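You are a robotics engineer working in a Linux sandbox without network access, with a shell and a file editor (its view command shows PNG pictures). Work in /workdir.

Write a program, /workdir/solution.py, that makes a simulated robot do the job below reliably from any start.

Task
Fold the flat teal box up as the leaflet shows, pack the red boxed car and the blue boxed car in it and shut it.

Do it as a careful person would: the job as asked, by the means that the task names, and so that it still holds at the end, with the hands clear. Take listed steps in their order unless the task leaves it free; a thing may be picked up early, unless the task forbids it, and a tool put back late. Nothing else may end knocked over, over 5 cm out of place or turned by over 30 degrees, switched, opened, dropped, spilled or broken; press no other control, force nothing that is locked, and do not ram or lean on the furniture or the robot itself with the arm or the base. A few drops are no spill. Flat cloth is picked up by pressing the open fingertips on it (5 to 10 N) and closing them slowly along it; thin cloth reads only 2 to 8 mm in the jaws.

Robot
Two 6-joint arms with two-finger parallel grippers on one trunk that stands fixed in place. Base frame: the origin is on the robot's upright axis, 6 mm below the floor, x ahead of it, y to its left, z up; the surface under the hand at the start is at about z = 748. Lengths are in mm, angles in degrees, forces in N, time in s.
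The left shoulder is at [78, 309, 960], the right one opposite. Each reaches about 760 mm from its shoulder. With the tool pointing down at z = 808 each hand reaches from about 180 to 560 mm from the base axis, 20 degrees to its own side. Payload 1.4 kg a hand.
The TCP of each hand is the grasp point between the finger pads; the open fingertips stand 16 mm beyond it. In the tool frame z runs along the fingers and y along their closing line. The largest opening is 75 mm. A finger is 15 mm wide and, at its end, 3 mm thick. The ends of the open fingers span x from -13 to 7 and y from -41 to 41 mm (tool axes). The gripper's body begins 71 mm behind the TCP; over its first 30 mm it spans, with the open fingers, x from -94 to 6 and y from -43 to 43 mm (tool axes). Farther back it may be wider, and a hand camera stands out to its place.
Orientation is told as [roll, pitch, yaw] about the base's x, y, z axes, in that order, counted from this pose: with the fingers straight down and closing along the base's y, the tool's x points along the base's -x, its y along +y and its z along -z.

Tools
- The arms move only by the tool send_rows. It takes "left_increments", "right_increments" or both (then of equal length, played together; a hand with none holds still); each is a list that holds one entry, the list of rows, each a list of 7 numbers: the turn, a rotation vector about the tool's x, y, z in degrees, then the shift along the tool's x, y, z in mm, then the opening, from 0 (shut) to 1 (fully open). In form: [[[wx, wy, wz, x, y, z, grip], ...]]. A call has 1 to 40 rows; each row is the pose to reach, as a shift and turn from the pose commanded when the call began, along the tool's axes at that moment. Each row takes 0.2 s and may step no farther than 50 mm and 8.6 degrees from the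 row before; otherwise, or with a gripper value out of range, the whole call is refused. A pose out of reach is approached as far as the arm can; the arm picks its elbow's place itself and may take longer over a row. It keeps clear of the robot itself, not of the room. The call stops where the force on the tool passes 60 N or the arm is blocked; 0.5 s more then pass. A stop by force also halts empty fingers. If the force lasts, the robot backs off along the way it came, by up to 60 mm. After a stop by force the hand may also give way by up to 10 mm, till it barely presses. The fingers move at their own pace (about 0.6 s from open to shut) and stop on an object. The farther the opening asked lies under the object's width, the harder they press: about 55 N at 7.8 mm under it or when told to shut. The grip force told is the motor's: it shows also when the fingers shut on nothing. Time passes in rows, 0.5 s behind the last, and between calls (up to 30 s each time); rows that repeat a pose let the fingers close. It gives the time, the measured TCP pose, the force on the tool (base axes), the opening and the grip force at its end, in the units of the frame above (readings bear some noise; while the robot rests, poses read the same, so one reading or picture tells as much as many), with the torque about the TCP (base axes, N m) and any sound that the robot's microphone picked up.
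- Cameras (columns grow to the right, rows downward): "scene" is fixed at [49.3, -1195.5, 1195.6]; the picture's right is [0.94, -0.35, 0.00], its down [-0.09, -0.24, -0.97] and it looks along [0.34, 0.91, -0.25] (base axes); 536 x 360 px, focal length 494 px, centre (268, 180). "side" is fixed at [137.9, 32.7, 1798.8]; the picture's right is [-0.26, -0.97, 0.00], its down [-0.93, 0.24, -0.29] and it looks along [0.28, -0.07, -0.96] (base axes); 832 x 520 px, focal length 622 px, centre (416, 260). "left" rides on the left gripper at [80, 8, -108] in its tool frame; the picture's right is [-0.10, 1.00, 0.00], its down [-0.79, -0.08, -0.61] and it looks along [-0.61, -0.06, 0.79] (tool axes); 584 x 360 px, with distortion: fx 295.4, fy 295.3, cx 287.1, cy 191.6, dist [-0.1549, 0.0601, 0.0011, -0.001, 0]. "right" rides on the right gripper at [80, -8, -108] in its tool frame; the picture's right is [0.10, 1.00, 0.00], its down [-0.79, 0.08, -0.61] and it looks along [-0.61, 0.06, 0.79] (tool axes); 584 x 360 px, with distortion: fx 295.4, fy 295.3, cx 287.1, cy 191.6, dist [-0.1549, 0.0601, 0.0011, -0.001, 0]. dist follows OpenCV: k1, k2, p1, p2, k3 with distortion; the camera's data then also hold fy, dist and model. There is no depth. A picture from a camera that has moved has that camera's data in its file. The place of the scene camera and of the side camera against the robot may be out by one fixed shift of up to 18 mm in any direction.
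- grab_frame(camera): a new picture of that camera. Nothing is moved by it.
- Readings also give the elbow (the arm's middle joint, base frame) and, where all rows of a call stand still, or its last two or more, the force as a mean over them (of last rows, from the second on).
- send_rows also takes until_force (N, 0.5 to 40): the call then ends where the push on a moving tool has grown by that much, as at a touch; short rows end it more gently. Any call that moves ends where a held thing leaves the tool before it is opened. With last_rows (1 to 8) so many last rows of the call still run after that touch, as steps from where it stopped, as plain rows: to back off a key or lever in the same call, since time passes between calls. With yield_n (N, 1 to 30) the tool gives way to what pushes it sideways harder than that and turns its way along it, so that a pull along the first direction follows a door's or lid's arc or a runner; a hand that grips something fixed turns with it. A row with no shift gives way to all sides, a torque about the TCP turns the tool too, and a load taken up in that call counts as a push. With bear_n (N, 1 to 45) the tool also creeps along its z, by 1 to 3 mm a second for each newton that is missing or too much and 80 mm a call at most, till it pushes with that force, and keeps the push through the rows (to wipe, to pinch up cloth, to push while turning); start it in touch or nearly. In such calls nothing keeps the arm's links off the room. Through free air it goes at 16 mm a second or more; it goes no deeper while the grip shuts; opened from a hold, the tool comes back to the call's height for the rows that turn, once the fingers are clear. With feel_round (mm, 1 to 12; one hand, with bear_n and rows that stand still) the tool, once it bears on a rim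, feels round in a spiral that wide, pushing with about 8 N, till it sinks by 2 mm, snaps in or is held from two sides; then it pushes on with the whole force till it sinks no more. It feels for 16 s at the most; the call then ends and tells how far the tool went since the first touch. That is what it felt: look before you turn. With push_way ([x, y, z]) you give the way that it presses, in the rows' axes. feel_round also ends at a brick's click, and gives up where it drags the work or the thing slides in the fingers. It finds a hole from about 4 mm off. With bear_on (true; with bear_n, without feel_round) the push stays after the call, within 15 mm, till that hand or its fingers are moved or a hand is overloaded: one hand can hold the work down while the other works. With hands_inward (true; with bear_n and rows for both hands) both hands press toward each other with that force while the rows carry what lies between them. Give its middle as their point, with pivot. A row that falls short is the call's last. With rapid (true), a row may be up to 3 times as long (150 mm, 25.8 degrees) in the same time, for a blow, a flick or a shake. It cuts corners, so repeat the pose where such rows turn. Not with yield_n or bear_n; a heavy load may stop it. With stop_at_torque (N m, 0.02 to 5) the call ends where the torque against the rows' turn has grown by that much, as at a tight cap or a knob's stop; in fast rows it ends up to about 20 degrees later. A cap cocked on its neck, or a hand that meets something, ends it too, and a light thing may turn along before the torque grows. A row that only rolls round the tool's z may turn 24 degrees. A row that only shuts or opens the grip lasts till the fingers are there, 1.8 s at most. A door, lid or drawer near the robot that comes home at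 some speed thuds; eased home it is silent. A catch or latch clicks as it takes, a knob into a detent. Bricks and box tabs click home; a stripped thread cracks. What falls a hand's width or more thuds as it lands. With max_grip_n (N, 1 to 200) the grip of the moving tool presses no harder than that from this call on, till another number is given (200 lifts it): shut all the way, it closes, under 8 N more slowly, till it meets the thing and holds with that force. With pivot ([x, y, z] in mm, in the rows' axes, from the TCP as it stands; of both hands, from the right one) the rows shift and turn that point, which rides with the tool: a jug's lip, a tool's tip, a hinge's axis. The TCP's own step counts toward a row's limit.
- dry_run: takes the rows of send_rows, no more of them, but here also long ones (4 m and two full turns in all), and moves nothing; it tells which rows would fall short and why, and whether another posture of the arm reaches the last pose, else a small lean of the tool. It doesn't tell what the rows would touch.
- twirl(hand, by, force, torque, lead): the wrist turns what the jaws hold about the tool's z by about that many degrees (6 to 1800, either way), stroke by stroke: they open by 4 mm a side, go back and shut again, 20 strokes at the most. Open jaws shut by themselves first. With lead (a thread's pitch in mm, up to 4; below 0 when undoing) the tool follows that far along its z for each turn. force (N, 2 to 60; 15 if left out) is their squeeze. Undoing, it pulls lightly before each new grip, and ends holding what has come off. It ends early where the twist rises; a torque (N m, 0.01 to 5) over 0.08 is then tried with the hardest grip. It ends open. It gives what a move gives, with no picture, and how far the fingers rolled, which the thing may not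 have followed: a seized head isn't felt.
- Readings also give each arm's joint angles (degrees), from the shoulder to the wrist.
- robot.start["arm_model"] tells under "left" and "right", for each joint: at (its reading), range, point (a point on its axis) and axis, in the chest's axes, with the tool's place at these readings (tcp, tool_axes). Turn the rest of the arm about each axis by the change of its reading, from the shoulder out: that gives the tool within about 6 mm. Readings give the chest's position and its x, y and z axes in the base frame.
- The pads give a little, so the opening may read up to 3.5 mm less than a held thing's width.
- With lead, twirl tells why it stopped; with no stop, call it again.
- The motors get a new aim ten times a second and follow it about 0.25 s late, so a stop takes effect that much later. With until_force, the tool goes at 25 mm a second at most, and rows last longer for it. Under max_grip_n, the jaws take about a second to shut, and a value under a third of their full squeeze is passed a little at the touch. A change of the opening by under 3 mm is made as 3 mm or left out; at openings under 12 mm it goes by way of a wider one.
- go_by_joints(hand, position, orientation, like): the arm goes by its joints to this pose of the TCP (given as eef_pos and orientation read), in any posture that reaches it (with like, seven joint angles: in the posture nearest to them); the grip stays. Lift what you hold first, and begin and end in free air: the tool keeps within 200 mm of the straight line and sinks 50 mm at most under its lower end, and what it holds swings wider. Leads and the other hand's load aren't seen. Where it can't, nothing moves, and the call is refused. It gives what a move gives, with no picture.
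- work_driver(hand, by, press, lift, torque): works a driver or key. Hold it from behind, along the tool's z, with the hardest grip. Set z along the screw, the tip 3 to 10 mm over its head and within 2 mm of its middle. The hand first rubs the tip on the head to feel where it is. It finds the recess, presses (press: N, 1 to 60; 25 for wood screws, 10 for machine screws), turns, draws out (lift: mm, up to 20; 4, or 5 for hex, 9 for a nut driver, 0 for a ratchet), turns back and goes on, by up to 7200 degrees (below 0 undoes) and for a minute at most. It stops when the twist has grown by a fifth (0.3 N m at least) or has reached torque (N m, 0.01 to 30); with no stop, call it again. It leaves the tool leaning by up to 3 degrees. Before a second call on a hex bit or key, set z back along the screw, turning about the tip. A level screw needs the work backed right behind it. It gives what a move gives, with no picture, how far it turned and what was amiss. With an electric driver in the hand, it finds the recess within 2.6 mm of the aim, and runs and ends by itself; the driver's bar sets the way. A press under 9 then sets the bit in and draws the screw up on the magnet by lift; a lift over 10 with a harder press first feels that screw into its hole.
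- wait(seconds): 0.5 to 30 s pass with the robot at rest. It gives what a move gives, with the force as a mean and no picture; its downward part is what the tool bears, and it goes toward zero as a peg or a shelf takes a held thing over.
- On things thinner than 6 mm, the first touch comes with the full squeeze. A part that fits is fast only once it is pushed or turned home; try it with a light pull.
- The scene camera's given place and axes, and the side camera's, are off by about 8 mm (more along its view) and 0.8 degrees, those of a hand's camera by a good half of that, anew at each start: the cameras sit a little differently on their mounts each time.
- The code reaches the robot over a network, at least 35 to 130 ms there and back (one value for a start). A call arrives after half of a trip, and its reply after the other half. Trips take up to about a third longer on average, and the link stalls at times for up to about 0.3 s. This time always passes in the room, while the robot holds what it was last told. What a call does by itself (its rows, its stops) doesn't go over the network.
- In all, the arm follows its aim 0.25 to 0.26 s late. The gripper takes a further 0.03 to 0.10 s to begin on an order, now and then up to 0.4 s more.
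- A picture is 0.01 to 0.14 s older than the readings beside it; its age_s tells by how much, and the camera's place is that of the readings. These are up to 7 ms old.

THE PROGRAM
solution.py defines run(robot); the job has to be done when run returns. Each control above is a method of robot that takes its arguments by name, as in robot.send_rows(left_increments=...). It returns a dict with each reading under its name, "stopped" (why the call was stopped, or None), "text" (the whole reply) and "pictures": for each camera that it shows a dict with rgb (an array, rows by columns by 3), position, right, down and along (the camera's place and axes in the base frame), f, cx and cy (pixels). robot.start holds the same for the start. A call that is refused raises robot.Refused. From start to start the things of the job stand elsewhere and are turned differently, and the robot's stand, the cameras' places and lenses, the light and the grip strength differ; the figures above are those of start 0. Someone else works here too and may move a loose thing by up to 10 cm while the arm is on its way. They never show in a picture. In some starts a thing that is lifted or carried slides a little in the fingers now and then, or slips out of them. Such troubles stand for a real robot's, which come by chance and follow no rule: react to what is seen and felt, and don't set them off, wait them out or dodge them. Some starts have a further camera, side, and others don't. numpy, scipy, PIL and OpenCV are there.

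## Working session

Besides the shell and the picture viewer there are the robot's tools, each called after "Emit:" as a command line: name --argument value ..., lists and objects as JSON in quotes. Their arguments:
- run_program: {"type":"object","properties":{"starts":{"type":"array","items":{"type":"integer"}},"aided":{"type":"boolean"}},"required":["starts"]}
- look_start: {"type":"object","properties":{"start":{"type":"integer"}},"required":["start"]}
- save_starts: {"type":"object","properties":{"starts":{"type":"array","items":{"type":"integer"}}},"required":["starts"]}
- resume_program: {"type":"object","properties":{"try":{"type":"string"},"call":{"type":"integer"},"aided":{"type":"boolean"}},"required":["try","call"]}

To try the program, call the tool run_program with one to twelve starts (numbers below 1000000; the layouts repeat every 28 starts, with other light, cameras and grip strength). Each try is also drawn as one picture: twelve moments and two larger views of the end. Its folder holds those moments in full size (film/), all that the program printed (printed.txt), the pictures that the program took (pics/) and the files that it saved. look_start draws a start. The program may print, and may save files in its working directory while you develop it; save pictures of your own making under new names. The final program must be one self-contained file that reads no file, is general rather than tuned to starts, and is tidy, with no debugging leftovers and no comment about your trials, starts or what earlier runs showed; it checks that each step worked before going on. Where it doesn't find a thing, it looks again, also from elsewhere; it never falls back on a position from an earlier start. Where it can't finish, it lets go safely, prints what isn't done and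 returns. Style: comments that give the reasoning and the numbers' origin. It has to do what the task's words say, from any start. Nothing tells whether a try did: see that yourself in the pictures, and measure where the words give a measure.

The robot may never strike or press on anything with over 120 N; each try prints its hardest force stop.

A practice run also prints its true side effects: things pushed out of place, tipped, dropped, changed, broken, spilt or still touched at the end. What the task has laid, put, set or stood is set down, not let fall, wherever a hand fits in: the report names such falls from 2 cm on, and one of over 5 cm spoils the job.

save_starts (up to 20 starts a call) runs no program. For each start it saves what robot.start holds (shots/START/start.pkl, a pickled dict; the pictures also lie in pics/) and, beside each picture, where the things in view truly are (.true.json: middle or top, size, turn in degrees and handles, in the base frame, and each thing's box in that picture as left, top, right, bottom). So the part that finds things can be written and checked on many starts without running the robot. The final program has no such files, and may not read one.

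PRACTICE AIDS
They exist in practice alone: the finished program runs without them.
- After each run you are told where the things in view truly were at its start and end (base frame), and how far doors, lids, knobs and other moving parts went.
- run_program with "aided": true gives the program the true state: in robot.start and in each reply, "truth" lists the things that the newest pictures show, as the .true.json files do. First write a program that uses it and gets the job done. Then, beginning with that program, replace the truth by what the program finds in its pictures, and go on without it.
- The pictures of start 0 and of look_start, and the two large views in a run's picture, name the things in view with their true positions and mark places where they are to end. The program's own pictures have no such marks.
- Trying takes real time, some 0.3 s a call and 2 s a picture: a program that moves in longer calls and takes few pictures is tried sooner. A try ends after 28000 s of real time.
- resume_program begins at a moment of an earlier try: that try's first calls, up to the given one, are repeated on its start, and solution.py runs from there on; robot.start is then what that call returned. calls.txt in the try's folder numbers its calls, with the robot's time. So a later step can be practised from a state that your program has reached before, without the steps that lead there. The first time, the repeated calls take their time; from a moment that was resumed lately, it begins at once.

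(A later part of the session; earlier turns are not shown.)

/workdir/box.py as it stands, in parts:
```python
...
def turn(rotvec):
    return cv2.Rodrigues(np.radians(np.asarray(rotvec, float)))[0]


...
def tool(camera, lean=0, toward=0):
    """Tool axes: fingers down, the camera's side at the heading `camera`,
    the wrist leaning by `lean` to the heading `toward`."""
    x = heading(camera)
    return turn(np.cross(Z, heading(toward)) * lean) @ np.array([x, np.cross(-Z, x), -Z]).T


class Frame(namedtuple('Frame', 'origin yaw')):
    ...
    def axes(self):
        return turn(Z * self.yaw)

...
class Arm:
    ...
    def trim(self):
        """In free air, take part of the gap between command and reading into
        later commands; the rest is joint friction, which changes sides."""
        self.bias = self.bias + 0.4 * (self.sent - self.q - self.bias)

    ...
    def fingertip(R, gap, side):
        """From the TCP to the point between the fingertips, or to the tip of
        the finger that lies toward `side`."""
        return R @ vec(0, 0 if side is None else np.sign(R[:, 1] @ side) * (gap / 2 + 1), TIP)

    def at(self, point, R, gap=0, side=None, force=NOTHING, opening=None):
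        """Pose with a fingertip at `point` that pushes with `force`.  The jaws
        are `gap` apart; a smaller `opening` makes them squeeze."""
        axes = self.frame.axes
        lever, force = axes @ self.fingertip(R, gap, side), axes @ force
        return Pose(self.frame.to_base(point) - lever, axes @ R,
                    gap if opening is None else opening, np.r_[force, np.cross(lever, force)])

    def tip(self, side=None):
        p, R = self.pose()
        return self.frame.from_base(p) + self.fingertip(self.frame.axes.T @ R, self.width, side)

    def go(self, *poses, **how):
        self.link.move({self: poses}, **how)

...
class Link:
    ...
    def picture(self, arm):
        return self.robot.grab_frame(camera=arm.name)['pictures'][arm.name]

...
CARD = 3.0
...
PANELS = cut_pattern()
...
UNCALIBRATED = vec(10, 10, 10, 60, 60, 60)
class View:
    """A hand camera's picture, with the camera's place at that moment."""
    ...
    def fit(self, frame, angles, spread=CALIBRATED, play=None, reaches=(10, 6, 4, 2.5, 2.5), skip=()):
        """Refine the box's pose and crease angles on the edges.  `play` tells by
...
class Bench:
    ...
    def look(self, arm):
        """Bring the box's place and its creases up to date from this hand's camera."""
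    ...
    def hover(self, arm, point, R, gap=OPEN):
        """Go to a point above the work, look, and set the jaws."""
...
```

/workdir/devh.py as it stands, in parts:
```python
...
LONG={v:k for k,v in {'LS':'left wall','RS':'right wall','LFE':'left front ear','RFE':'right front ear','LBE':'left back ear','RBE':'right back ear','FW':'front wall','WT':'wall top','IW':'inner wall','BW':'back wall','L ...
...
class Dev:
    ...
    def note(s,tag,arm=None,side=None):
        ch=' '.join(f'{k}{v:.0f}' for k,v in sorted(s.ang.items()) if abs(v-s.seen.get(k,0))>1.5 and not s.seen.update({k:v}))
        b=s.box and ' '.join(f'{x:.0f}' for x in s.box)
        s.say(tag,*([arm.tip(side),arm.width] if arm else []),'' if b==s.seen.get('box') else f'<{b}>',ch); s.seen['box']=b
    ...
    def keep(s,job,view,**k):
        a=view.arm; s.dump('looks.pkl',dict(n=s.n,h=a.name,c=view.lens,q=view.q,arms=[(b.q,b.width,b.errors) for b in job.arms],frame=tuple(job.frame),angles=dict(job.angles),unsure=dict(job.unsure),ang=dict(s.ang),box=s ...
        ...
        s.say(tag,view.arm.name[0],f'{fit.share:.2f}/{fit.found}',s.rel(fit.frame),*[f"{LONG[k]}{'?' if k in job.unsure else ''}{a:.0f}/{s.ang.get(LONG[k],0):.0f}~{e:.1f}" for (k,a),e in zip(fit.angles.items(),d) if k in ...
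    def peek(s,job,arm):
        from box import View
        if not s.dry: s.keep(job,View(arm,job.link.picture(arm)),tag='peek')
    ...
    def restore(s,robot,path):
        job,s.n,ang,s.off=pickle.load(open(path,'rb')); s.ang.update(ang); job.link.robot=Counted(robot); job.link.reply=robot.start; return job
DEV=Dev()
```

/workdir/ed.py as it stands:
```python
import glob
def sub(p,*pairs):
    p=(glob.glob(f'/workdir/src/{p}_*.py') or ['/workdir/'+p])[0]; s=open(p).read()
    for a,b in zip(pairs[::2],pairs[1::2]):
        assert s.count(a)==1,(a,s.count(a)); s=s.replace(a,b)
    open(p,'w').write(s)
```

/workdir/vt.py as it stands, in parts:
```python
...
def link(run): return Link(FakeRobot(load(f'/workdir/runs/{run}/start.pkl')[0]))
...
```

```bash
cd /workdir && ls runs | tail -8; cat runs/054_start6/dev.txt | cut -c1-170; echo; cat runs/054_start15/dev.txt | cut -c1-170 | tail -45
```

```text
053_start13
053_start14
053_start27
053_start3
054_start0
054_start14
054_start15
054_start6
19 26s misfits [2.1 1.1 1.2 1.3 0.8 1.1 1.1 0.6]
19 26s anchor [16.9 -4.3 -2.7] -0.7
19 26s car red [400.  176.5 734.3] 115 score 0.76 err [ 1.7  2.1 -1.3]
19 26s car blue [ 308.5 -318.   734.3] 90 score 0.34 err [ -8.2  -4.3 -20.3]
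19 26s SAVED 1
21 37s car red [398.  173.  734.3] 115 score 0.90 err [-0.3 -1.4 -1.3]
23 44s gripped red [115.   0.   0.] [395.9 178.6 742.8] 32.9 <438 -33 737 7 0> 
26 50s set red [ 0.7 -1.3  3.7] [486.7 213.7 742. ] 32.9  
31 57s car blue [ 446.5 -413.   734.3] 78 score 0.40 err [129.8 -99.3 -32.8]
33 60s car blue [ 446.5 -413.   734.3] 78 score 0.40 err [129.8 -99.3 -32.8]
35 62s car blue [ 316.5 -315.   734.3] 112 score 0.73 err [-0.2 -1.3  2.2]
38 68s car blue [ 315.  -318.5  734.3] 110 score 0.74 err [-1.7 -4.8 -0.3]
40 73s gripped blue [110.   0.   0.] [ 313.3 -312.4  743.2] 33.1  
43 82s set blue [1.9 0.3 4.8] [ 251.9 -257.7  743.1] 33.1  
49 92s look r 0.96/255 [-0.4  1.2 -0.2  0.1]
55 103s look r 0.95/259 [-1.7  2.   0.6 -0.3]
55 103s dragged [350.  -5.   0.] <360 -6 737 6 0> 
58 110s look l 0.92/234 [-2.  -1.2  0.4 -0.5]
64 119s look l 0.92/236 [-1.4 -1.5  0.9 -0.2]
64 119s dragged [334.   0.   0.] <330 -2 737 4 0> 
67 126s look r 0.96/247 [-1.1  0.7  0.5  0.1]
73 134s look r 0.95/251 [-1.7  2.   0.8 -0.1]
73 134s dragged [334.   0.   0.] <328 -2 737 4 0> 
74 137s SAVED 2
76 142s look l 1.00/170 [-3.3 -0.4  0.8 -0.6]
79 153s shut [  3.  -56.8   0.6] 62.5 <328 -3 737 4 0> 
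80 157s top 60 61 [  7.9 -51.5  -3.7] 53.1  RS58
81 161s open [  1.6 -49.7  53.3] 70.9 <327 -1 737 3 0> RS26
83 163s look l 0.97/167 [-3.1  0.2  1.  -0. ] RS?22/26~2.1
86 175s shut [  2.4 -54.1  -0.3] 61.7 <327 -2 737 3 0> 
87 178s top 92 49 [  5.2 -48.5  -4.2] 36.7  RS102
88 183s open [  0.7 -48.2  52. ] 56.9 <327 0 737 3 0> RS52
90 184s look l 0.99/137 [-3.7 -0.4  0.8 -0.3] RS?49/52~1.6
93 192s shut [  0.6 -43.2  -1. ] 58.9 <327 -1 737 3 0> RS54
94 194s top 102 48 [  3.6 -37.   -2.5] 34.9  RS111
95 196s over 32 [  3.8 -36.6  -3. ] 29.5  RS124
96 200s open [  1.1 -35.9  51.5] 56.3 <326 10 737 2 0> RS64
98 202s look l 0.99/122 [-2.1 -0.1  0.4 -0.8] RS?62/64~1.3
102 211s look r 1.00/182 [-1.2  1.3  0.2 -0.1]
105 222s shut [ 3.3 55.7 -0.9] 62.5 <326 11 737 2 0> 
106 226s top 60 61 [ 2.9 52.1 -3.5] 50.4 <327 8 737 2 0> LS54
107 230s open [ 2.4 54.1 52.7] 67.7 <326 6 737 2 0> LS26
109 232s look r 0.99/164 [-0.9  1.2  0.3  0.2] LS?25/26~1.9
112 242s shut [ 1.  52.8 -1.2] 61.2 <326 7 737 2 0> 
113 245s top 98 46 [-1.8 47.7 -5.9] 32.9  LS106
114 247s over 23 [-0.6 46.9 -6. ] 17.6  LS127
115 251s open [ 1.9 46.9 51.3] 58.9 <327 6 737 2 0> LS65
117 253s look r 0.98/119 [-1.7  1.4  0.4  0.3] LS?65/65~1.1
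121 259s look l 0.99/301 [-0.6 -0.  -1.1  0.4]
124 262s look r 1.00/120 [-1.3  1.5 -0.2  0. ]
128 275s peak [-3.2 49.3 18.5] 0.0  LBE-30 LFE-30 LS148
129 276s peak [-3.1 47.6 15.2] 0.0  LBE-55 LFE-55 LS154
131 284s free  LBE-34 LFE-34 LS86
133 286s look l 1.00/290 [ 0.8  1.5 -0.7  0.5] LS?85/86~0.6 LFE?-36/-34~3.0 LBE?-33/-34~1.3
134 287s SAVED 3
136 291s look r 1.00/296 [-2.   3.   0.1  0.2] LFE?-35/-34~1.6
139 294s look l 0.97/110 [-1.5  0.  -0.  -0.1]
144 306s ear [-40.3 -63.6  34.2] [-41.  -71.2  33.6] 0.0  RFE148 RS60
147 315s free  RFE77
149 316s look r 0.96/267 [-1.4  2.5  0.5  0.3] RFE?77/77~0.8
152 322s look r 0.98/164 [-1.4 -0.8 -0.2 -0.3]
155 324s look r 0.84/163 [-1.2 -1.7  0.  -0.3]
158 330s pinched [ 36.4 -83.9  15.6] 2.2  
159 335s carried [ 35.2 -79.4  14.7] 2.2 <385 31 737 -48 1> RS58
162 341s look l 0.90/171 [-3.2  0.8 -1.4 -0.4]
165 349s ear [-44.   34.2  27. ] [-37.4  40.8  29.9] 0.0 <386 30 737 -48 0> LFE145 LS90 RS80
166 352s free  LFE75 LS87
168 354s look l 0.96/160 [-1.6 -0.4 -0.7  0.1] LFE?75/75~0.7
171 357s look l 0.95/215 [-2.7  2.3 -0.8  0.6]
173 361s tipped [ 42.2 -72.5  34.1] 2.2 <389 29 763 -48 15> BW3 LID12
174 364s under [-139.2   24.6   16.6] 0.0  
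175 366s down [ 35.8 -71.5  18.6] 2.2 <389 31 749 -50 7> FW13 IW6 LID2 RS85 RW2 WT7
177 372s upright [-95.5  23.2  73.2] 0.0 <390 31 739 -50 1> BW1 FW61 LFE82 LID0 LS79 RFE89 RS92
179 376s over [-27.2  26.2  52.8] 0.0 <390 31 738 -50 1> FW90 IW13 LFE98 LS85 WT70
181 380s opened [-24.6  28.1  46.4] 56.2 <390 31 737 -49 0> FW78 IW10 LFE89 LS89 WT92
182 381s 82 25 [-30.7  28.2  37.4] 40.0  FW83 IW18
183 382s 82 42 [-32.2  26.8  34.8] 36.9  IW25
184 384s NOTE ['stopped in row 3 (left hand): the held thing left the tool; the commanded pose is now the measured one']
185 386s NOTE ['stopped in row 4 (left hand): the held thing left the tool; the commanded pose is now the measured one']
186 388s NOTE ['stopped in row 4 (left hand): the held thing left the tool; the commanded pose is now the measured one']
187 389s 82 61 [-40.4  27.2  20.5] 29.3 <391 29 737 -49 0> FW88 IW46 WT98
188 390s 80 78 [-46.   27.2  17.7] 21.4 <390 30 737 -49 0> IW57
189 391s 72 98 [-48.9  27.2  17.5] 18.2  IW67 WT93
190 393s shut [-47.3  27.5  17.3] 18.2  
191 394s pinched [-48.4  26.8  17.4] 17.6  IW70 WT91
191 394s TROUBLE the inner wall does not lie against the front wall  

19 25s misfits [1.  0.8 0.5 1.6 1.3 1.5 1.  0.8]
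19 25s anchor [-11.6   7.3   0.4] 0.6
19 25s car red [288.5 308.5 743.4] 155 score 0.60 err [-0.   1.7  1.4]
19 25s car blue [471.5 -85.  743.4] 5 score 0.74 err [ 1.8 -0.7  1.4]
19 25s SAVED 1
21 39s car blue [470.  -85.  743.4] 5 score 0.95 err [ 0.3 -0.7  1.4]
23 44s gripped blue [185.   0.   0.] [464.1 -85.7 751.6] 36.2 <441 126 743 8 0> 
26 52s set blue [0.5 0.4 3.6] [ 250.4 -257.7  751. ] 36.2  
32 62s look l 0.99/140 [-0.8 -0.8 -0.1 -0.1]
38 73s look l 0.95/153 [-1.2 -1.8  0.6  0.6]
38 73s dragged [365.  44.  -0.] <385 59 743 2 0> 
41 80s look r 0.95/241 [-1.3  0.4 -0.8  0.4]
47 90s look r 0.95/247 [ 1.  -0.5 -0.1 -0.4]
47 90s dragged [334.   0.   0.] <346 4 743 2 0> 
50 95s car red [287.  308.  743.4] 152 score 0.75 err [-1.5  1.2 -1.1]
52 100s gripped red [152.   0.   0.] [-77.5 251.8   6.9] 36.2  
55 107s set red [ 0.2 -0.1  1.1] [121.5 144.6   4.4] 36.2  
58 112s SAVED 2
60 116s look l 0.98/177 [ 0.9  0.3  0.7 -0.3]
63 128s shut [  0.8 -55.6  -4.7] 62.9 <346 3 743 2 0> 
64 132s top 60 61 [ -4.3 -52.5  -5.2] 48.1  
65 137s open [ -0.5 -51.1  53.7] 64.6 <346 4 743 2 0> 
67 138s look l 0.98/177 [ 0.2  0.4  0.3 -0.3] RS?2/0~2.1
70 150s shut [ -0.  -56.2  -3.7] 62.8 <346 3 743 2 0> 
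71 153s top 63 60 [ -5.2 -52.   -5. ] 47.8  
72 158s open [ -0.5 -50.9  53.2] 66.0 <346 5 743 2 0> 
74 160s look l 0.98/177 [-0.1 -0.2  0.4 -0.4] RS?3/0~2.1
77 171s shut [ -0.7 -55.9  -3.5] 62.8 <346 4 743 2 0> 
78 175s top 63 60 [ -5.8 -51.   -5. ] 46.6  
79 179s open [ -1.  -49.9  51.6] 65.4 <346 5 743 1 0> 
81 181s look l 0.97/176 [ 0.  -0.4  0.4  0.5] RS?3/0~2.1
84 188s shut [  0.2 -57.9  -4.7] 58.6 <346 4 743 1 0> 
85 192s top 63 60 [ -4.4 -55.2  -5. ] 47.0 <346 4 743 2 0> 
86 197s open [  0.2 -50.5  52.7] 63.6 <345 8 743 1 0> 
88 198s look l 0.97/173 [ 0.5 -0.   0.4  0.2] RS?3/0~2.1
91 210s shut [ -1.2 -56.7  -3.8] 62.3 <345 7 743 1 0> 
92 213s top 63 60 [ -5.1 -52.7  -5.1] 46.4  
93 218s open [ -0.6 -49.9  52.5] 65.2 <345 9 743 1 0> 
93 218s TROUBLE the right wall does not stay up  
```

```bash
cd /workdir && cat dry2.py; cat runs/054_start0/dev.txt | cut -c1-150 | tail -32
```

```text
"""offline run of the job on perfect arms: reach, shelf, table, hand-hand, hand-box and hand-room clearance"""
import sys,os,pickle,traceback; sys.path.insert(0,'/workdir'); os.makedirs('/tmp/dry',exist_ok=True); os.chdir('/tmp/dry')
import geo,lay,box
from box import *
from devh import *
from scipy.spatial import cKDTree
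DEV.dry=True; DEV.car=lambda *a:0; rep={}; MIN={}; rows=[0,0,0]
def boxgap(job,P):
    sh=Shape(job.angles); Q=job.frame.from_base(P); best=(99,'')
    for (n,p),R,t in zip(PANELS.items(),sh.R,sh.t):
        if 'slot' in n or 'tab' in n or (p.corners@R.T+t)[:,2].max()<8: continue
        best=min(best,((((Q-t)@R)@p.normals.T-p.limits).max(1).min(),n))
    return best
def thinggap(P):
    best=(99,'')
    for t in OTHERS:
        if 'size' not in t or 'centre' not in t: continue
        d=abs(Frame(vec(*t['centre']),t['yaw']).from_base(P))-vec(*t['size'])/2; best=min(best,((np.linalg.norm(np.maximum(d,0),axis=1)+np.minimum(d.max(1),0)).min(),t['name']))
    return best
def play(l,commands,rest=0,grip=None,loaded=False):
    st=[f for f in traceback.extract_stack() if f.filename.endswith('box.py')]; ln=' '.join(f'{f.name}:{f.lineno}' for f in st if f.name not in('go','move','travel','jaws')); trav=any(f.name=='travel' for f in st)
    N=len(next(iter(commands.values()))); rows[0]+=N+rest; rows[1]+=1
    for k in range(N):
        for a,c in commands.items(): a.sent=c[k][0]; a.q=TRUE.get(c[k][0].tobytes(),c[k][0]); a.width=max(c[k][1],HELD.get(a,0))
        if k%2 and k<N-1: continue
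        C={a:geo.arm(a.name,a.q,a.width) for a in l.arms}; S={a:np.concatenate(geo.arm(a.name,a.sent,a.width)) for a in l.arms}; M={a:np.concatenate(C[a]) for a in C}
        hh=min(cKDTree(M[l.arms[0]]).query(M[l.arms[1]])[0].min(),cKDTree(S[l.arms[0]]).query(S[l.arms[1]])[0].min()+5); z=JOB.frame.origin[2]
        for a in commands:
            d=min(geo.slab(X[a]+[0,0,dz]) for X in(M,S) for dz in((731-z,751-z) if ALL else (0,))); tb=C[a][1][:,2].min()-z; m=a.margin(a.sent)
            rm=(geo.room(M[a],z),'') if ALL and not any(w in ln for w in('lay_out','pack')) else thinggap(M[a]); bx=boxgap(JOB,M[a] if trav else C[a][1]) if 'carry:' not in ln else (99,'')
            V_={'joint':m-4,'shelf':d-10,'hands':hh-25,'table':tb-10,'room '+rm[1]:rm[0]-8,'box '+bx[1]:bx[0]-8}; bad=min(V_.values())
            for n,v in V_.items():
                if v<MIN.get(n,(99,))[0] and 'park' not in ln: MIN[n]=(round(v),ln.split()[-1]+a.name[0])
            if bad<rep.get((ln,a.name),(0,))[0]: rep[ln,a.name]=(bad,f'{ln} {a.name[0]} {k}/{N} tip{JOB.frame.from_base(a.pose()[0]+16*a.pose()[1][:,2]).round()} '+(f'q{a.sent.round()} ' if m<4 else '')+' '.join(f'{n}{v:.0f}' for n,v in V_.items() if v<0))
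TRUE={}; HELD={}; jf=Arm.joints_for
def joints_for(s,pose,q=None): q,c=jf(s,pose,q); TRUE[c.tobytes()]=q; return q,c
Arm.joints_for=joints_for; Link.play=play; Arm.trim=lambda s:0; Link.wait=lambda s,t:0; Link.picture=lambda s,a:rows.__setitem__(2,rows[2]+1); box.expect=lambda c,m:0; box.View=lambda *a:0
def look(s,arm,*a,**k): arm.frame=s.frame; s.unsure={}; rows[2]+=1
Bench.look=look; box.find_car=lambda views,colour,*a:JOB.cars[colour]._replace(score=1)
cc=Mover.carry_car
def carry_car(s,arm,*a): HELD[arm]=36; cc(s,arm,*a); HELD.clear()
Mover.carry_car=carry_car
class R: pass
def go(s,stages):
    global JOB,OTHERS
    R.start=pickle.load(open(f'/workdir/shots/{s}/start.pkl','rb')); JOB=j=Job(R); j.frame,cars,OTHERS=lay.things(s); rep.clear(); j.frame=Frame(j.frame.origin-Z*1.5,j.frame.yaw)
    j.cars={c:Car(j.on_table(*t['centre'][:2]).origin,t['yaw'],86,1) for c,t in zip(('red','blue'),cars)}; j.park(*j.arms)
    try:
        for name,f in stages: f(j)
    except Trouble as e: print(s,'TROUBLE',e,[f'{f.name}:{f.lineno}' for f in traceback.extract_tb(e.__traceback__)][1:4])
    for v in rep.values(): print(s,v[1])
if __name__=='__main__':
    ALL=len(sys.argv)<2
    if ALL: go(6,STAGES[1:]); print('rows,calls,pictures',rows,'time',rows[0]*.2+rows[1]*.6)
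    elif sys.argv[1]=='full':
        for s in map(int,sys.argv[2:]): go(s,STAGES[1:])
    else:
        for s in (range(28) if sys.argv[1]=='all' else map(int,sys.argv[1:])): go(s,STAGES[1:2])
19 25s misfits [1.1 1.2 1.1 0.8 0.9 1.1 1.4 0.8]
19 25s anchor [-11.5  -4.9  -0.2] -0.9
19 25s car red [380.  175.  746.8] 92 score 0.62 err [0.8 1.3 0.4]
19 25s car blue [ 476.5 -238.   746.8] 48 score 0.57 err [ 1.6 -1.2 -0.6]
19 25s SAVED 1
21 38s car red [378.  175.  746.8] 92 score 0.84 err [-1.2  1.3  0.4]
23 43s gripped red [92.  0.  0.] [378.4 180.6 754.4] 35.0 <366 -64 747 28 0> 
26 50s set red [ 0.8 -2.4  3.9] [486.9 212.6 754.7] 35.0  
32 59s look r 0.99/216 [-0.2  1.3 -0.2 -0.1]
38 69s look r 0.98/206 [ 0.1  1.8 -1.   0.3]
38 69s dragged [334.   0.  -0.] <355 -27 748 22 0> 
41 76s look l 0.91/220 [ 0.9  0.8 -0.9  0.4]
47 86s look l 0.90/189 [ 1.2  0.3 -0.5 -0.6]
47 86s dragged [334.   0.   0.] <348 -12 748 21 0> 
50 93s look r 0.98/248 [ 0.3  1.5 -0.9 -0.6]
56 102s look r 1.00/211 [ 0.5  1.  -0.4 -0.8]
56 102s dragged [334.   0.   0.] <349 -12 748 21 0> 
59 105s look r 0.98/247 [-0.5  2.4 -1.2 -0.6]
65 115s look r 0.99/211 [-0.5  1.1 -0.9  0.4]
65 115s dragged [334.   0.  -0.] <349 -11 748 20 0> 
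68 117s look r 0.98/249 [-0.3  2.1 -0.9  0.3]
74 127s look r 1.00/211 [-0.2  1.7 -0.7  0.3]
74 127s dragged [334.   0.  -0.]  
77 130s look r 0.98/246 [-0.5  2.2 -1.2  0.3]
83 140s look r 0.99/208 [-0.2  1.9 -0.6  0.3]
83 140s dragged [334.  -0.  -0.]  
86 142s look r 0.98/248 [-0.9  2.5 -0.9  0.2]
92 152s look r 0.99/209 [-0.5  2.5  0.2  0.1]
92 152s dragged [334.   0.   0.] <349 -11 747 20 0> 
92 152s TROUBLE the box does not slide into place  
```

```bash
cd /workdir && python - <<'E'
from ed import sub
sub('devh.py',"    def peek(s,job,arm):","""    def tips_seen(s,job,arm,side,tag=''):
        "both fingertips in the box frame as the camera tells them, against the readings"
        from box import View,UNCALIBRATED,vec,turn
        if s.dry: return
        v=View(arm,job.link.picture(arm)); ang={k:s.ang.get(n,0) for k,n in LONG.items()}
        f=v.fit(arm.frame,ang,UNCALIBRATED,reaches=(16,12,8,5,2.5,2.5)); p,R=arm.pose()
        s.keep(job,v,tag='tips')
        s.note(f"{tag} {f.share:.2f}/{f.found} seen {(p+arm.fingertip(R,arm.width,arm.frame.axes@side)-f.origin)@f.axes} {(p+arm.fingertip(R,arm.width,-arm.frame.axes@side)-f.origin)@f.axes} read {arm.tip(-side)} F{job.link.reply[arm.name+'_ft_force']} g{job.link.reply[arm.name+'_finger_force']}",arm,side)
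    def peek(s,job,arm):""")
E
cat > solution.py <<'E'
import sys; sys.path.insert(0,'/workdir')
import box,traceback
from box import *
from devh import *
def run(robot):
    job=DEV.restore(robot,'/workdir/runs/054_start15/state_2.pkl'); arm=job.left
    name='right wall'; panel,R=PANELS[name],tool(180); hinge=panel.out*panel.hinge+Z*CARD
    job.hover(arm,hinge+Z*68,R); inside=25.5; level=-2.7
    def pose(a,gap,force=0,bite=0,height=0): return arm.at(hinge-panel.out*inside+Z*height,turn(panel.axis*a)@R,gap,-panel.out,-Z*force,max(gap-bite,0))
    def T(t): DEV.tips_seen(job,arm,-panel.out,t)
    T('hover')
    arm.go(pose(level-1,75,height=13),step=15,rest=1); arm.trim(); T('13')
    arm.go(pose(level-1,75),pose(level-1,75,4),step=6,rest=1); T('4N')
    arm.go(pose(level-1,67,4),pose(level-1,67,5),step=6,grip=13,rest=2); T('67')
    for f in (12,20,28): arm.go(pose(level,69,f,2),rest=1); T(f'{f}N')
    arm.go(pose(level,69,28,12),rest=4); T('bite')
    for a in (0,3,6,10): arm.go(pose(a,67,28,10),rest=1); T(f'a{a}')
    arm.go(pose(10,75,0),pose(0,75,height=60),grip=200)
E
```

```text
(no output)
```

Emit:
resume_program --try "054_start15" --call 58 --aided true

```text
start 15: the program ran to its end; ended at 138 s after 27 calls; force stops 0; side effects: none; picture: runs/055_start15/film.png
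truly, at the start (base frame, mm): flat teal box middle [441.0, 126.0, 743.0], turned -82.0 degrees; boxed car middle [302.0, 301.0, 755.0], turned -27.0 degrees; flat teal box inside top [442.0, 126.0, 744.0], turned -82.0 degrees; boxed car middle [479.0, -92.0, 755.0], turned 3.0 degrees; carburetor middle [378.0, -335.0, 754.0], turned -85.0 degrees; flat teal box left front ear middle [335.0, 210.0, 743.0], turned to -0.0 degrees (shut 90.0, open 0.0); flat teal box left side middle [427.0, 223.0, 743.0], turned to 0.0 degrees (shut 90.0, open 0.0); crank pulley middle [377.0, -255.0, 750.0], turned -85.0 degrees; flat teal box wall top middle [326.0, 110.0, 743.0], turned to -0.0 degrees (shut 90.0, open 0.0); flat teal box front wall middle [351.0, 114.0, 743.0], turned to -0.0 degrees (shut 90.0, open 0.0); flat teal box inner wall middle [302.0, 107.0, 743.0], turned to 0.0 degrees (shut 90.0, open 0.0); finned valve cover middle [488.0, -326.0, 751.0], turned -85.0 degrees; flat teal box left back ear middle [516.0, 235.0, 743.0], turned to 0.0 degrees (shut 90.0, open 0.0); intake manifold middle [486.0, -246.0, 753.0], turned -85.0 degrees; flat teal box right front ear middle [362.0, 16.0, 743.0], turned to -0.0 degrees (shut 90.0, open 0.0); flat teal box back wall middle [531.0, 138.0, 743.0], turned to -0.0 degrees (shut 90.0, open 0.0)
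truly, at the end (base frame, mm): flat teal box middle [346.0, 7.0, 743.0], turned -89.0 degrees; boxed car middle [505.0, 205.0, 755.0], turned -1.0 degrees; flat teal box inside top [348.0, 7.0, 744.0], turned -89.0 degrees; boxed car middle [259.0, -255.0, 757.0], turned 90.0 degrees; flat teal box right side middle [348.0, -91.0, 743.0], turned to 0.0 degrees (shut 90.0, open 0.0); flat teal box right back ear middle [439.0, -89.0, 743.0], turned to 0.1 degrees (shut 90.0, open 0.0); flat teal box right front ear middle [256.0, -93.0, 743.0], turned to 0.0 degrees (shut 90.0, open 0.0); flat teal box front wall middle [255.0, 5.0, 743.0], turned to 0.0 degrees (shut 90.0, open 0.0); flat teal box back wall middle [437.0, 9.0, 743.0], turned to -0.0 degrees (shut 90.0, open 0.0); flat teal box wall top middle [230.0, 4.0, 743.0], turned to -0.0 degrees (shut 90.0, open 0.0); flat teal box inner wall middle [206.0, 3.0, 743.0], turned to -0.0 degrees (shut 90.0, open 0.0); crank pulley middle [377.0, -255.0, 750.0], turned -85.0 degrees; flat teal box right lid wing middle [527.0, -76.0, 743.0], turned to 0.0 degrees (shut 90.0, open 0.0); flat teal box left side middle [343.0, 105.0, 743.0], turned to 0.0 degrees (shut 90.0, open 0.0); flat teal box lid middle [522.0, 12.0, 743.0], turned to 0.0 degrees (shut 90.0, open 0.0); carburetor middle [378.0, -335.0, 754.0], turned -85.0 degrees
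truly, parts that move: flat teal box left front ear turns from 90 (shut) to 0 (open) degrees: -0 at the start, -0 to -0 on the way, 0 at the end; flat teal box left side turns from 90 (shut) to 0 (open) degrees: 0 at the start, 0 to 0 on the way, 0 at the end; flat teal box wall top turns from 90 (shut) to 0 (open) degrees: -0 at the start, -0 to -0 on the way, -0 at the end; flat teal box front wall turns from 90 (shut) to 0 (open) degrees: -0 at the start, -0 to -0 on the way, 0 at the end; flat teal box inner wall turns from 90 (shut) to 0 (open) degrees: 0 at the start, 0 to 0 on the way, -0 at the end; flat teal box left back ear turns from 90 (shut) to 0 (open) degrees: 0 at the start, 0 to 0 on the way, 0 at the end; flat teal box right front ear turns from 90 (shut) to 0 (open) degrees: -0 at the start, -0 to -0 on the way, 0 at the end; flat teal box back wall turns from 90 (shut) to 0 (open) degrees: -0 at the start, -0 to -0 on the way, -0 at the end
```

```bash
cd /workdir && cat $(ls -d runs/* | tail -1)/dev.txt
```

```text
60 116s look l 0.98/178 [ 0.8  0.3  0.9 -0.3]
62 118s hover 0.97/178 seen [ -0.5 -37.3  68.1] [  -0.7 -114.3   68.1] read [  -0.  -114.3   68.6] F[2.1, -1.8, 1.2] g0.0 [  0.  -37.3  68.5] 75.0 <346 4 743 2 0> 
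64 119s 13 0.95/145 seen [  2.2 -51.2  15.9] [   2.1 -128.1   11.5] read [   0.9 -128.5   11.3] F[-3.5, 4.1, 0.5] g0.1 [  1.  -51.6  15.8] 75.0  
66 121s 4N 0.97/145 seen [  1.1 -49.7   4.6] [   1.  -126.4   -0.6] read [   0.1 -126.9   -1.9] F[-9.3, 12.9, 5.1] g0.0 [  0.2 -50.2   3.3] 74.9  
68 123s 67 0.97/136 seen [  1.4 -55.8   2.6] [   1.4 -124.1   -0.5] read [   1.6 -123.6   -1.8] F[1.1, -1.1, 5.2] g1.0 [  1.5 -55.3   1.5] 66.4  
70 124s 12N 0.97/133 seen [  1.5 -56.1   2. ] [   1.3 -124.2   -0.4] read [   1.2 -124.1   -3.2] F[1.9, -2.8, 12.3] g0.0 [  1.2 -56.   -0.7] 66.2 <346 5 743 2 0> 
72 126s 20N 0.97/134 seen [  1.5 -56.1   2. ] [   1.4 -124.2   -0.5] read [   1.5 -123.9   -4.8] F[3.4, -4.7, 18.6] g0.0 [  1.4 -55.7  -2.2] 66.2  
74 128s 28N 0.97/134 seen [  1.5 -56.1   1.9] [   1.3 -124.2   -0.4] read [   1.2 -123.7   -6.8] F[-3.2, 2.8, 25.9] g0.0 [  1.1 -55.6  -4.2] 66.2  
76 130s bite 0.97/129 seen [  1.6 -57.3   1.9] [   1.3 -120.2   -0.5] read [   1.1 -120.6   -6.6] F[-1.6, 0.8, 24.6] g9.7 [  1.1 -57.6  -4. ] 61.0 <346 4 743 2 0> 
78 131s a0 0.97/129 seen [  1.6 -57.4   1.9] [   1.3 -120.2    1.7] read [   0.4 -118.4   -5.5] F[1.9, -4.3, 25.8] g9.3 [  0.5 -55.6  -4.8] 60.8  RS3
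80 132s a3 0.97/124 seen [  1.5 -57.5   2. ] [   1.2 -120.     5. ] read [  -0.2 -117.5   -2.4] F[1.8, -3.4, 25.1] g7.8 [ -0.2 -54.9  -4.9] 60.6  RS7
82 134s a6 0.97/119 seen [  1.6 -58.6   2.2] [   1.  -119.5    8.5] read [  -0.9 -116.9    0.7] F[1.1, -3.3, 25.1] g8.9 [ -0.7 -55.9  -4.9] 59.2  RS11
84 135s a10 0.97/116 seen [  1.6 -58.9   2.2] [   0.8 -117.    12.1] read [  -1.5 -113.8    4.2] F[0.6, -4.5, 25.3] g0.0 [ -1.  -55.6  -4.9] 56.9  RS0
```

```bash
cd /workdir && cat > solution.py <<'E'
import sys; sys.path.insert(0,'/workdir')
import box,traceback
from box import *
from devh import *
def run(robot):
    job=DEV.restore(robot,'/workdir/runs/054_start15/state_2.pkl'); arm=job.left
    name='right wall'; panel,R=PANELS[name],tool(180); hinge=panel.out*panel.hinge+Z*CARD
    job.hover(arm,hinge+Z*68,R); inside=27; level=-2.7
    def pose(a,gap,force=0,bite=0,height=0,lat=0): return arm.at(hinge-panel.out*inside+Z*height,turn(panel.axis*a)@R,gap,-panel.out,-Z*force-panel.out*lat,max(gap-bite,0))
    def T(t): DEV.tips_seen(job,arm,-panel.out,t)
    arm.go(pose(level,75,height=13),step=15,rest=1); arm.trim()
    arm.go(pose(level,75),pose(level,75,4),pose(level,71,4),pose(level,71,20),step=6,rest=1); T('20N')
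    for g in (13,17,21,26): arm.go(pose(level,69,20,14),rest=4,grip=g); T(f'grip {g}')
    arm.go(pose(level,75,0),pose(level,75,height=60),grip=200,rest=1); job.look(arm)
    arm.go(pose(level,75,height=13),step=15,rest=1)
    arm.go(pose(level,75),pose(level,75,4),pose(level,71,4),pose(level,71,32),step=6,rest=1); T('32N')
    arm.go(pose(level,69,32,12),rest=4,grip=16); T('bite')
    arm.go(pose(level,69,32,12,lat=6),rest=1); T('lat 6')
    for a in (3,8,13,18): arm.go(pose(a,67-a/6,32,12,lat=6),rest=1); T(f'a{a}')
    for lat in (9,12,15): arm.go(pose(a,67-a/6,32,12,lat=lat),rest=1); T(f'lat{lat}')
    arm.go(pose(10,75,0),pose(0,75,height=60),grip=200)
E
```

```text
(no output)
```

Emit:
resume_program --try "054_start15" --call 58 --aided true

```text
start 15: the program ran to its end; ended at 154 s after 38 calls; force stops 0; side effects: none; picture: runs/056_start15/film.png
truly, at the start (base frame, mm): flat teal box middle [441.0, 126.0, 743.0], turned -82.0 degrees; boxed car middle [302.0, 301.0, 755.0], turned -27.0 degrees; flat teal box inside top [442.0, 126.0, 744.0], turned -82.0 degrees; boxed car middle [479.0, -92.0, 755.0], turned 3.0 degrees; carburetor middle [378.0, -335.0, 754.0], turned -85.0 degrees; flat teal box left front ear middle [335.0, 210.0, 743.0], turned to -0.0 degrees (shut 90.0, open 0.0); flat teal box left side middle [427.0, 223.0, 743.0], turned to 0.0 degrees (shut 90.0, open 0.0); crank pulley middle [377.0, -255.0, 750.0], turned -85.0 degrees; flat teal box wall top middle [326.0, 110.0, 743.0], turned to -0.0 degrees (shut 90.0, open 0.0); flat teal box front wall middle [351.0, 114.0, 743.0], turned to -0.0 degrees (shut 90.0, open 0.0); flat teal box inner wall middle [302.0, 107.0, 743.0], turned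 to 0.0 degrees (shut 90.0, open 0.0); finned valve cover middle [488.0, -326.0, 751.0], turned -85.0 degrees; flat teal box left back ear middle [516.0, 235.0, 743.0], turned to 0.0 degrees (shut 90.0, open 0.0); intake manifold middle [486.0, -246.0, 753.0], turned -85.0 degrees; flat teal box right front ear middle [362.0, 16.0, 743.0], turned to -0.0 degrees (shut 90.0, open 0.0); flat teal box back wall middle [531.0, 138.0, 743.0], turned to -0.0 degrees (shut 90.0, open 0.0)
truly, at the end (base frame, mm): flat teal box middle [336.0, 37.0, 743.0], turned -87.0 degrees; boxed car middle [505.0, 205.0, 755.0], turned 0.0 degrees; flat teal box inside top [338.0, 37.0, 744.0], turned -87.0 degrees; boxed car middle [259.0, -255.0, 757.0], turned 90.0 degrees; flat teal box right side middle [341.0, -61.0, 743.0], turned to 0.0 degrees (shut 90.0, open 0.0); flat teal box right back ear middle [431.0, -56.0, 743.0], turned to 0.1 degrees (shut 90.0, open 0.0); flat teal box right front ear middle [248.0, -65.0, 743.0], turned to 0.1 degrees (shut 90.0, open 0.0); flat teal box back wall middle [427.0, 42.0, 743.0], turned to -0.0 degrees (shut 90.0, open 0.0); flat teal box front wall middle [245.0, 33.0, 743.0], turned to 0.1 degrees (shut 90.0, open 0.0); flat teal box wall top middle [220.0, 31.0, 743.0], turned to -0.0 degrees (shut 90.0, open 0.0); crank pulley middle [377.0, -255.0, 750.0], turned -85.0 degrees; flat teal box right lid wing middle [519.0, -42.0, 743.0], turned to 0.1 degrees (shut 90.0, open 0.0); flat teal box inner wall middle [196.0, 30.0, 743.0], turned to -0.0 degrees (shut 90.0, open 0.0); flat teal box lid middle [512.0, 46.0, 743.0], turned to -0.0 degrees (shut 90.0, open 0.0); carburetor middle [378.0, -335.0, 754.0], turned -85.0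 degrees; intake manifold middle [486.0, -246.0, 753.0], turned -85.0 degrees
truly, parts that move: flat teal box left front ear turns from 90 (shut) to 0 (open) degrees: -0 at the start, -0 to 0.1 on the way, 0 at the end; flat teal box left side turns from 90 (shut) to 0 (open) degrees: 0 at the start, 0 to 0.1 on the way, 0.1 at the end; flat teal box wall top turns from 90 (shut) to 0 (open) degrees: -0 at the start, -0 to -0 on the way, -0 at the end; flat teal box front wall turns from 90 (shut) to 0 (open) degrees: -0 at the start, -0 to 0.2 on the way, 0.1 at the end; flat teal box inner wall turns from 90 (shut) to 0 (open) degrees: 0 at the start, 0 to 0 on the way, -0 at the end; flat teal box left back ear turns from 90 (shut) to 0 (open) degrees: 0 at the start, 0 to 0.1 on the way, 0.1 at the end; flat teal box right front ear turns from 90 (shut) to 0 (open) degrees: -0 at the start, -0 to 0.1 on the way, 0.1 at the end; flat teal box back wall turns from 90 (shut) to 0 (open) degrees: -0 at the start, -0 to 0.1 on the way, -0 at the end
```

```bash
cd /workdir && cat $(ls -d runs/* | tail -1)/dev.txt
```

```text
60 116s look l 0.98/178 [ 0.7  0.3  0.9 -0.3]
64 122s 20N 0.98/135 seen [  1.7 -51.2   2.1] [   1.3 -123.8   -0.6] read [   0.2 -124.3   -5. ] F[0.4, 0.3, 18.9] g0.0 [  0.5 -51.7  -2.2] 70.7 <346 4 743 2 0> 
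66 124s grip 13 0.96/126 seen [  1.6 -60.8   2. ] [   1.3 -120.3    0.6] read [   0.5 -121.6   -3.5] F[-1.0, -0.2, 17.0] g6.1 [  0.7 -62.2  -2. ] 57.5 <346 3 743 2 0> 
68 126s grip 17 0.96/125 seen [  1.7 -62.6   1.9] [   1.3 -120.3    0.8] read [   1.8 -120.8   -3.8] F[-0.5, -0.9, 17.3] g6.8 [  1.9 -63.1  -2.4] 55.7  RS2
70 128s grip 21 0.96/125 seen [  1.6 -62.6   1.9] [   1.3 -120.3    0.8] read [   1.8 -120.8   -3.8] F[-0.3, -1.2, 17.5] g6.1 [  1.9 -63.1  -2.4] 55.7  
72 129s grip 26 0.96/125 seen [  1.6 -62.6   1.9] [   1.3 -120.3    0.9] read [   1.8 -120.8   -3.8] F[-0.4, 0.0, 17.3] g7.2 [  1.9 -63.1  -2.4] 55.7  
74 132s look l 1.00/167 [ 0.2  0.1  1.3 -0.3]
77 138s 32N 0.96/149 seen [ -2.9 -54.    1.8] [  -3.  -126.7   -0.3] read [  -3.4 -125.1   -8.8] F[-1.3, 0.5, 29.5] g0.1 [ -3.5 -52.3  -5.8] 70.8 <346 6 743 2 0> 
79 140s bite 0.94/137 seen [ -2.9 -54.9   1.9] [  -3.2 -120.1   -0.2] read [  -3.8 -119.1   -9.2] F[0.0, -0.4, 28.5] g10.9 [ -3.7 -53.9  -6.2] 63.2 <346 5 743 2 0> 
81 141s lat 6 0.95/138 seen [ -2.9 -55.    2. ] [  -3.2 -120.1   -0.1] read [  -5.1 -115.8  -11.7] F[-3.4, -3.1, 27.2] g10.3 [ -4.7 -50.8  -8. ] 63.1  
83 143s a3 0.96/136 seen [ -2.6 -57.6   2. ] [  -3.3 -120.1    2.9] read [  -5.4 -104.9   -7.8] F[2.0, -8.7, 29.1] g13.2 [ -4.8 -42.4  -7.6] 60.5 <347 16 743 1 0> 
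85 144s a8 0.95/123 seen [ -2.6 -58.4   2.1] [  -3.5 -113.7    7. ] read [ -7.3 -94.   -5.7] F[1.6, -8.8, 28.5] g0.0 [ -6.4 -38.6  -9.3] 53.5 <347 19 743 1 0> 
87 145s a13 0.01/1 seen [ -7.  -31.8  -1. ] [ -7.5 -86.5   6.2] read [ -7.9 -92.8  -1.6] F[4.1, -10.8, 30.1] g0.2 [ -7.2 -38.1  -9.3] 53.2  
89 146s a18 0.04/4 seen [ -7.1 -25.6 -56.5] [-15.2 -79.2 -47.3] read [ -8.7 -90.9   1.6] F[1.2, -8.5, 28.3] g0.0 [ -8.2 -37.3 -10.5] 53.0  
91 148s lat9 0.03/3 seen [ -7.8 -28.2 -12.6] [-10.2 -82.   -1.4] read [ -9.1 -85.2   0.6] F[1.7, -9.4, 28.7] g0.0 [ -8.8 -31.3 -10.7] 53.0 <346 24 743 2 0> 
93 149s lat12 0.10/11 seen [ -9.1   1.4 -10.1] [ -9.5 -53.1  -2.2] read [-10.8 -64.5  -2.9] F[4.6, -11.2, 30.6] g0.0 [-10.7 -10.1 -10.7] 53.0 <344 42 743 1 0> 
95 150s lat15 0.00/0 seen [-18.6  31.5  -9.5] [-19.8 -24.  -10.5] read [-19.8 -24.  -10.5] F[3.5, -10.0, 32.1] g0.1 [-18.6  31.5  -9.5] 53.5 <335 78 743 0 0> RS0
```

```bash
cd /workdir && grep -n "WT\|IW" runs/035_start6/printed.txt | cut -c1-200 | tail -32; grep -n "def roll" -A48 st3.py | cut -c1-220 | head -90
```

```text
27:down [ 38.1 -72.4  16.6] 2.0 [382.0, 36.0, 749.0, -55.0, 8] BW3 FW13 IW6 LFE74 LS87 RFE78 RS89 RW2 WT7
28:upright [388.0, 36.0, 737.0, -55.0, 0] FW62 IW5 LBE-35 LFE83 LS81 RFE89 RS92 WT6
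30:(90, 8, 6) [-60.   30.4  86.1] 0.0 [388.0, 36.0, 737.0, -55.0, 0] FW89 IW5 LBE-35 LFE89 LS81 RFE90 RS92 WT6
31:(90, 25, 15) [-47.7  29.3  82.3] 0.0 [388.0, 35.0, 737.0, -55.0, 0] FW90 IW13 LBE-35 LFE91 LS81 RFE90 RS92 WT16
32:(90, 45, 20) [-33.8  29.1  71. ] 0.0 [389.0, 35.0, 737.0, -55.0, 0] FW91 IW13 LBE-35 LFE95 LS81 RFE90 RS92 WT42
33:(90, 72, 18) [-27.2  29.   57.3] 0.0 [389.0, 35.0, 737.0, -55.0, 0] FW91 IW15 LBE-35 LFE99 LS83 RFE90 RS92 WT63
34:opened [-25.5  30.2  48.2] 56.2 [389.0, 35.0, 737.0, -55.0, 0] FW80 IW20 LBE-35 LFE88 LS87 RFE90 RS92 WT82
36:(90, 82, 25) [-29.7  29.5  41.3] 40.0 [389.0, 36.0, 737.0, -55.0, 0] FW82 IW25 LBE-35 LFE89 LS89 RFE90 RS92 WT86
37:(90, 82, 42) [-32.   29.   36.4] 36.7 [389.0, 36.0, 737.0, -55.0, 0] FW83 IW33 LBE-35 LFE89 LS90 RFE89 RS92 WT86
38:(90, 82, 61) [-38.8  28.9  30. ] 29.0 [389.0, 36.0, 737.0, -54.0, 0] FW85 IW59 LBE-35 LFE89 LS90 RFE90 RS92 WT78
39:(90, 80, 78) [-46.5  29.   22.4] 22.3 [389.0, 36.0, 737.0, -54.0, 0] FW88 IW83 LBE-35 LFE89 LS90 RFE90 RS92 WT75
40:(90, 72, 98) [-51.9  29.5  20.1] 15.7 [389.0, 36.0, 737.0, -54.0, 0] FW89 IW93 LBE-35 LFE90 LS90 RFE90 RS92 WT75
41:shut [-53.1  30.   19.5] 12.2 [389.0, 36.0, 737.0, -54.0, 0] FW89 IW100 LBE-35 LFE90 LS90 RFE90 RS92 WT72
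43:push 12 [-53.   30.1  19.1] 11.9 [389.0, 36.0, 737.0, -54.0, 0] FW89 IW101 LBE-35 LFE90 LS90 RFE90 RS92 WT72
44:push 20 [-53.4  30.2  18.8] 11.5 [389.0, 36.0, 737.0, -54.0, 0] FW89 IW102 LBE-35 LFE90 LS90 RFE90 RS92 WT72
45:push 28 [-54.   31.6  18.4] 11.5 [389.0, 36.0, 737.0, -54.0, 0] FW89 IW102 LBE-35 LFE90 LS90 RFE90 RS92 WT72
46:rel [-50.4  28.2  20.4] 22.3 [388.0, 36.0, 737.0, -54.0, 0] FW89 IW98 LBE-35 LFE90 LS90 RFE90 RS92 WT68
20:def roll(b,v0=25):
21-    h='left'; R=lambda l:rv([0,-l,0])@lean(V,np.interp(l,[20,36],[15,8]),-V); side=1 if R(0)[0,1]>0 else -1
22-    def P(t,l,w=0,F=(0,0,0),g=None): return b.at(h,t,R(l),(0,side*(w/2+1)*(w>0),16),w/75 if g is None else g,F)
23-    def C(a,l,r=32): return touch('IW',dict(zip(CH,a)),(-118.8-r,v0),R(l))
24-    def face(a,r=32):
25-        Rp,tp=frames(dict(zip(CH,a)))['IW']; return Rp@A(-118.8-r,v0,-1.2)+tp,Rp[:,2]
26-    b.move(left=P((-178,v0,65),25,g=1),hold=2); b.learn(h,.7); relook(b,h,True); b.jaws(h,0)
27-    p,Rw=wallpose(-1,80,35,10); b.move(right=b.at('right',p,Rw),rstep=4); Q=lambda a,F=0:b.at('right',A(69,0,0)+rv([0,a,0])@(p-A(69,0,0)),rv([0,a,0])@Rw,F=-F*Z)
28-    b.move(right=Q(15),step=6,rstep=3,hold=1); T(b,'tipped','right')
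29-    b.move(left=[P((-168,v0,35),30),P((-160,v0,18),36),P((-139,v0,16),36)],step=10,hold=1); T(b,'under',h)
30-    b.move(right=Q(0,2),step=4,rstep=2,hold=1); T(b,'down','right')
31-    for a,l in (((25,3,2),36),((45,3,2),34),((70,3,2),28)):
32-        t,n=face(a,25); b.move(left=P(t,l,F=n*2),step=6,hold=1)
33-    b.move(right=b.at('right',*wallpose(-1,94,35,10),F=-5*Z),rstep=3,hold=1); T(b,'upright'); need(b,FW=(50,90)); b.save('f1')
34:def roll2(b,v0=25):
35-    h='left'; R=lambda l:rv([0,-l,0])@lean(V,np.interp(l,[20,36],[15,8]),-V); side=1 if R(0)[0,1]>0 else -1
36-    def P(t,l,w=0,F=(0,0,0),g=None): return b.at(h,t,R(l),(0,side*(w/2+1)*(w>0),16),w/75 if g is None else g,F)
37-    def C(a,l,r=32): return touch('IW',dict(zip(CH,a)),(-118.8-r,v0),R(l))
38-    def face(a,r=32):
39-        Rp,tp=frames(dict(zip(CH,a)))['IW']; return Rp@A(-118.8-r,v0,-1.2)+tp,Rp[:,2]
40-    f=np.zeros(3)
41-    def go(t,l,w,F,tag):
42-        b.move(left=P(t,l,w,F+f),step=5,hold=1); pt=(0,side*(b.L.w/2+1)*(w>0),16); T(b,f'{tag} {t} {f}',h,pt)
43-        f[:]=f*.8+.25*(t-b.rel(h,pt)); f[:]*=min(1,8/np.linalg.norm(f))
44-    for a,l,F in (((90,8,6),20,3),((90,30,12),18,5),((90,55,12),10,6),((90,80,12),0,6)):
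45-        t,n=C(a,l,18); go(t,l,0,n*F,a)
46-    f[:]=0; go(A(-55,v0,48),0,0,-Z*7,'near'); go(A(-55,v0,47),0,0,-Z*18,'press'); f[:]=0
47-    a=(90,84,12); t,n=face(a); go(t,-2,0,n*4,'out'); b.move(left=[P(t,-2,w,n*4+f) for w in range(8,57,8)],hold=1); go(t,15,56,n*4,'opened')
48-    for a,l in (((90,88,22),15),((90,88,37),12),((90,88,52),8),((90,85,70),3),((90,72,95),0)):
49-        t,n=face(a); w=(t[0]+70.5)/cs(l)-1; go(t,l,w,n*4+U*3,a)
50-    b.move(left=P(A(-59.5,v0,15),0,10,f,g=0),step=4,hold=5,kw=dict(max_grip_n=30)); T(b,'shut',h,(0,side*(b.L.w/2+1),16)); b.save('f2')
51-    b.move(left=P(A(-55,v0,15),0,20),hold=3); T(b,'eased',h)
52-def need(b,**k):
53-    if type(b.r).__name__=='R': return
54-    sync(b)
55-    for n,(lo,hi) in k.items():
56-        if not lo<=b.ang.get(n,0)<=hi: raise RuntimeError(f'{n} {b.ang}')
57-def ear2(b,sv,su,peak=140):
58-    h,o=hand(sv),hand(-sv); w='LS' if sv>0 else 'RS'; nm=w[0]+('FE' if su<0 else 'BE'); n=sv*V; ph=b.ang[w]
59-    R=lambda a:lean(az(135),np.interp(a,[0,40,110],[18,22,8]),az(np.interp(a,[40,130],[265,215]))); pt=lambda a:(su*(65.6+45),sv*(76.5+np.interp(a,[50,100],[15,22])))
60-    def P(a,f=0,off=0):
61-        p,m=touch(nm,{w:ph,nm:a},pt(a),R(a)); return p-m*off,m*f
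62-    a0=b.ang.get(nm,0); p0=P(a0,off=8)[0]; up=-R(a0)[:,2]
63-    b.move(**{h:b.at(h,p0+up*70,R(a0),g=1)},hold=2); b.learn(h,.7); relook(b,h,True); b.jaws(h,0)
64-    b.move(**{h:b.at(h,p0,R(a0))},step=12)
65-    for a1 in (15,50,90,peak):
66-        b.move(**{h:[b.at(h,P(a)[0],R(a),F=P(a,.6+max(a,0)/120)[1]) for a in np.linspace(a0,a1,int((a1-a0)/8)+2)[1:]]},hold=1); a0=a1
67-        T(b,f'ear {a1} {P(a1)[0]} {b.force(h)}',h)
68-    F=settle(b,h,P(peak)[0],R(peak),P(peak,1.8)[1],cap=4); T(b,f'ear {F}',h); s=.58*(peak-14)
69-    b.move(**{h:[b.at(h,P(a)[0],R(a)) for a in np.linspace(peak,s-18,10)[1:]]},hold=1)
70-    b.move(**{h:b.at(h,P(s-18)[0]+Z*60,R(s-18))},step=15); T(b,'free'); need(b,**{nm:(55,100)})
```

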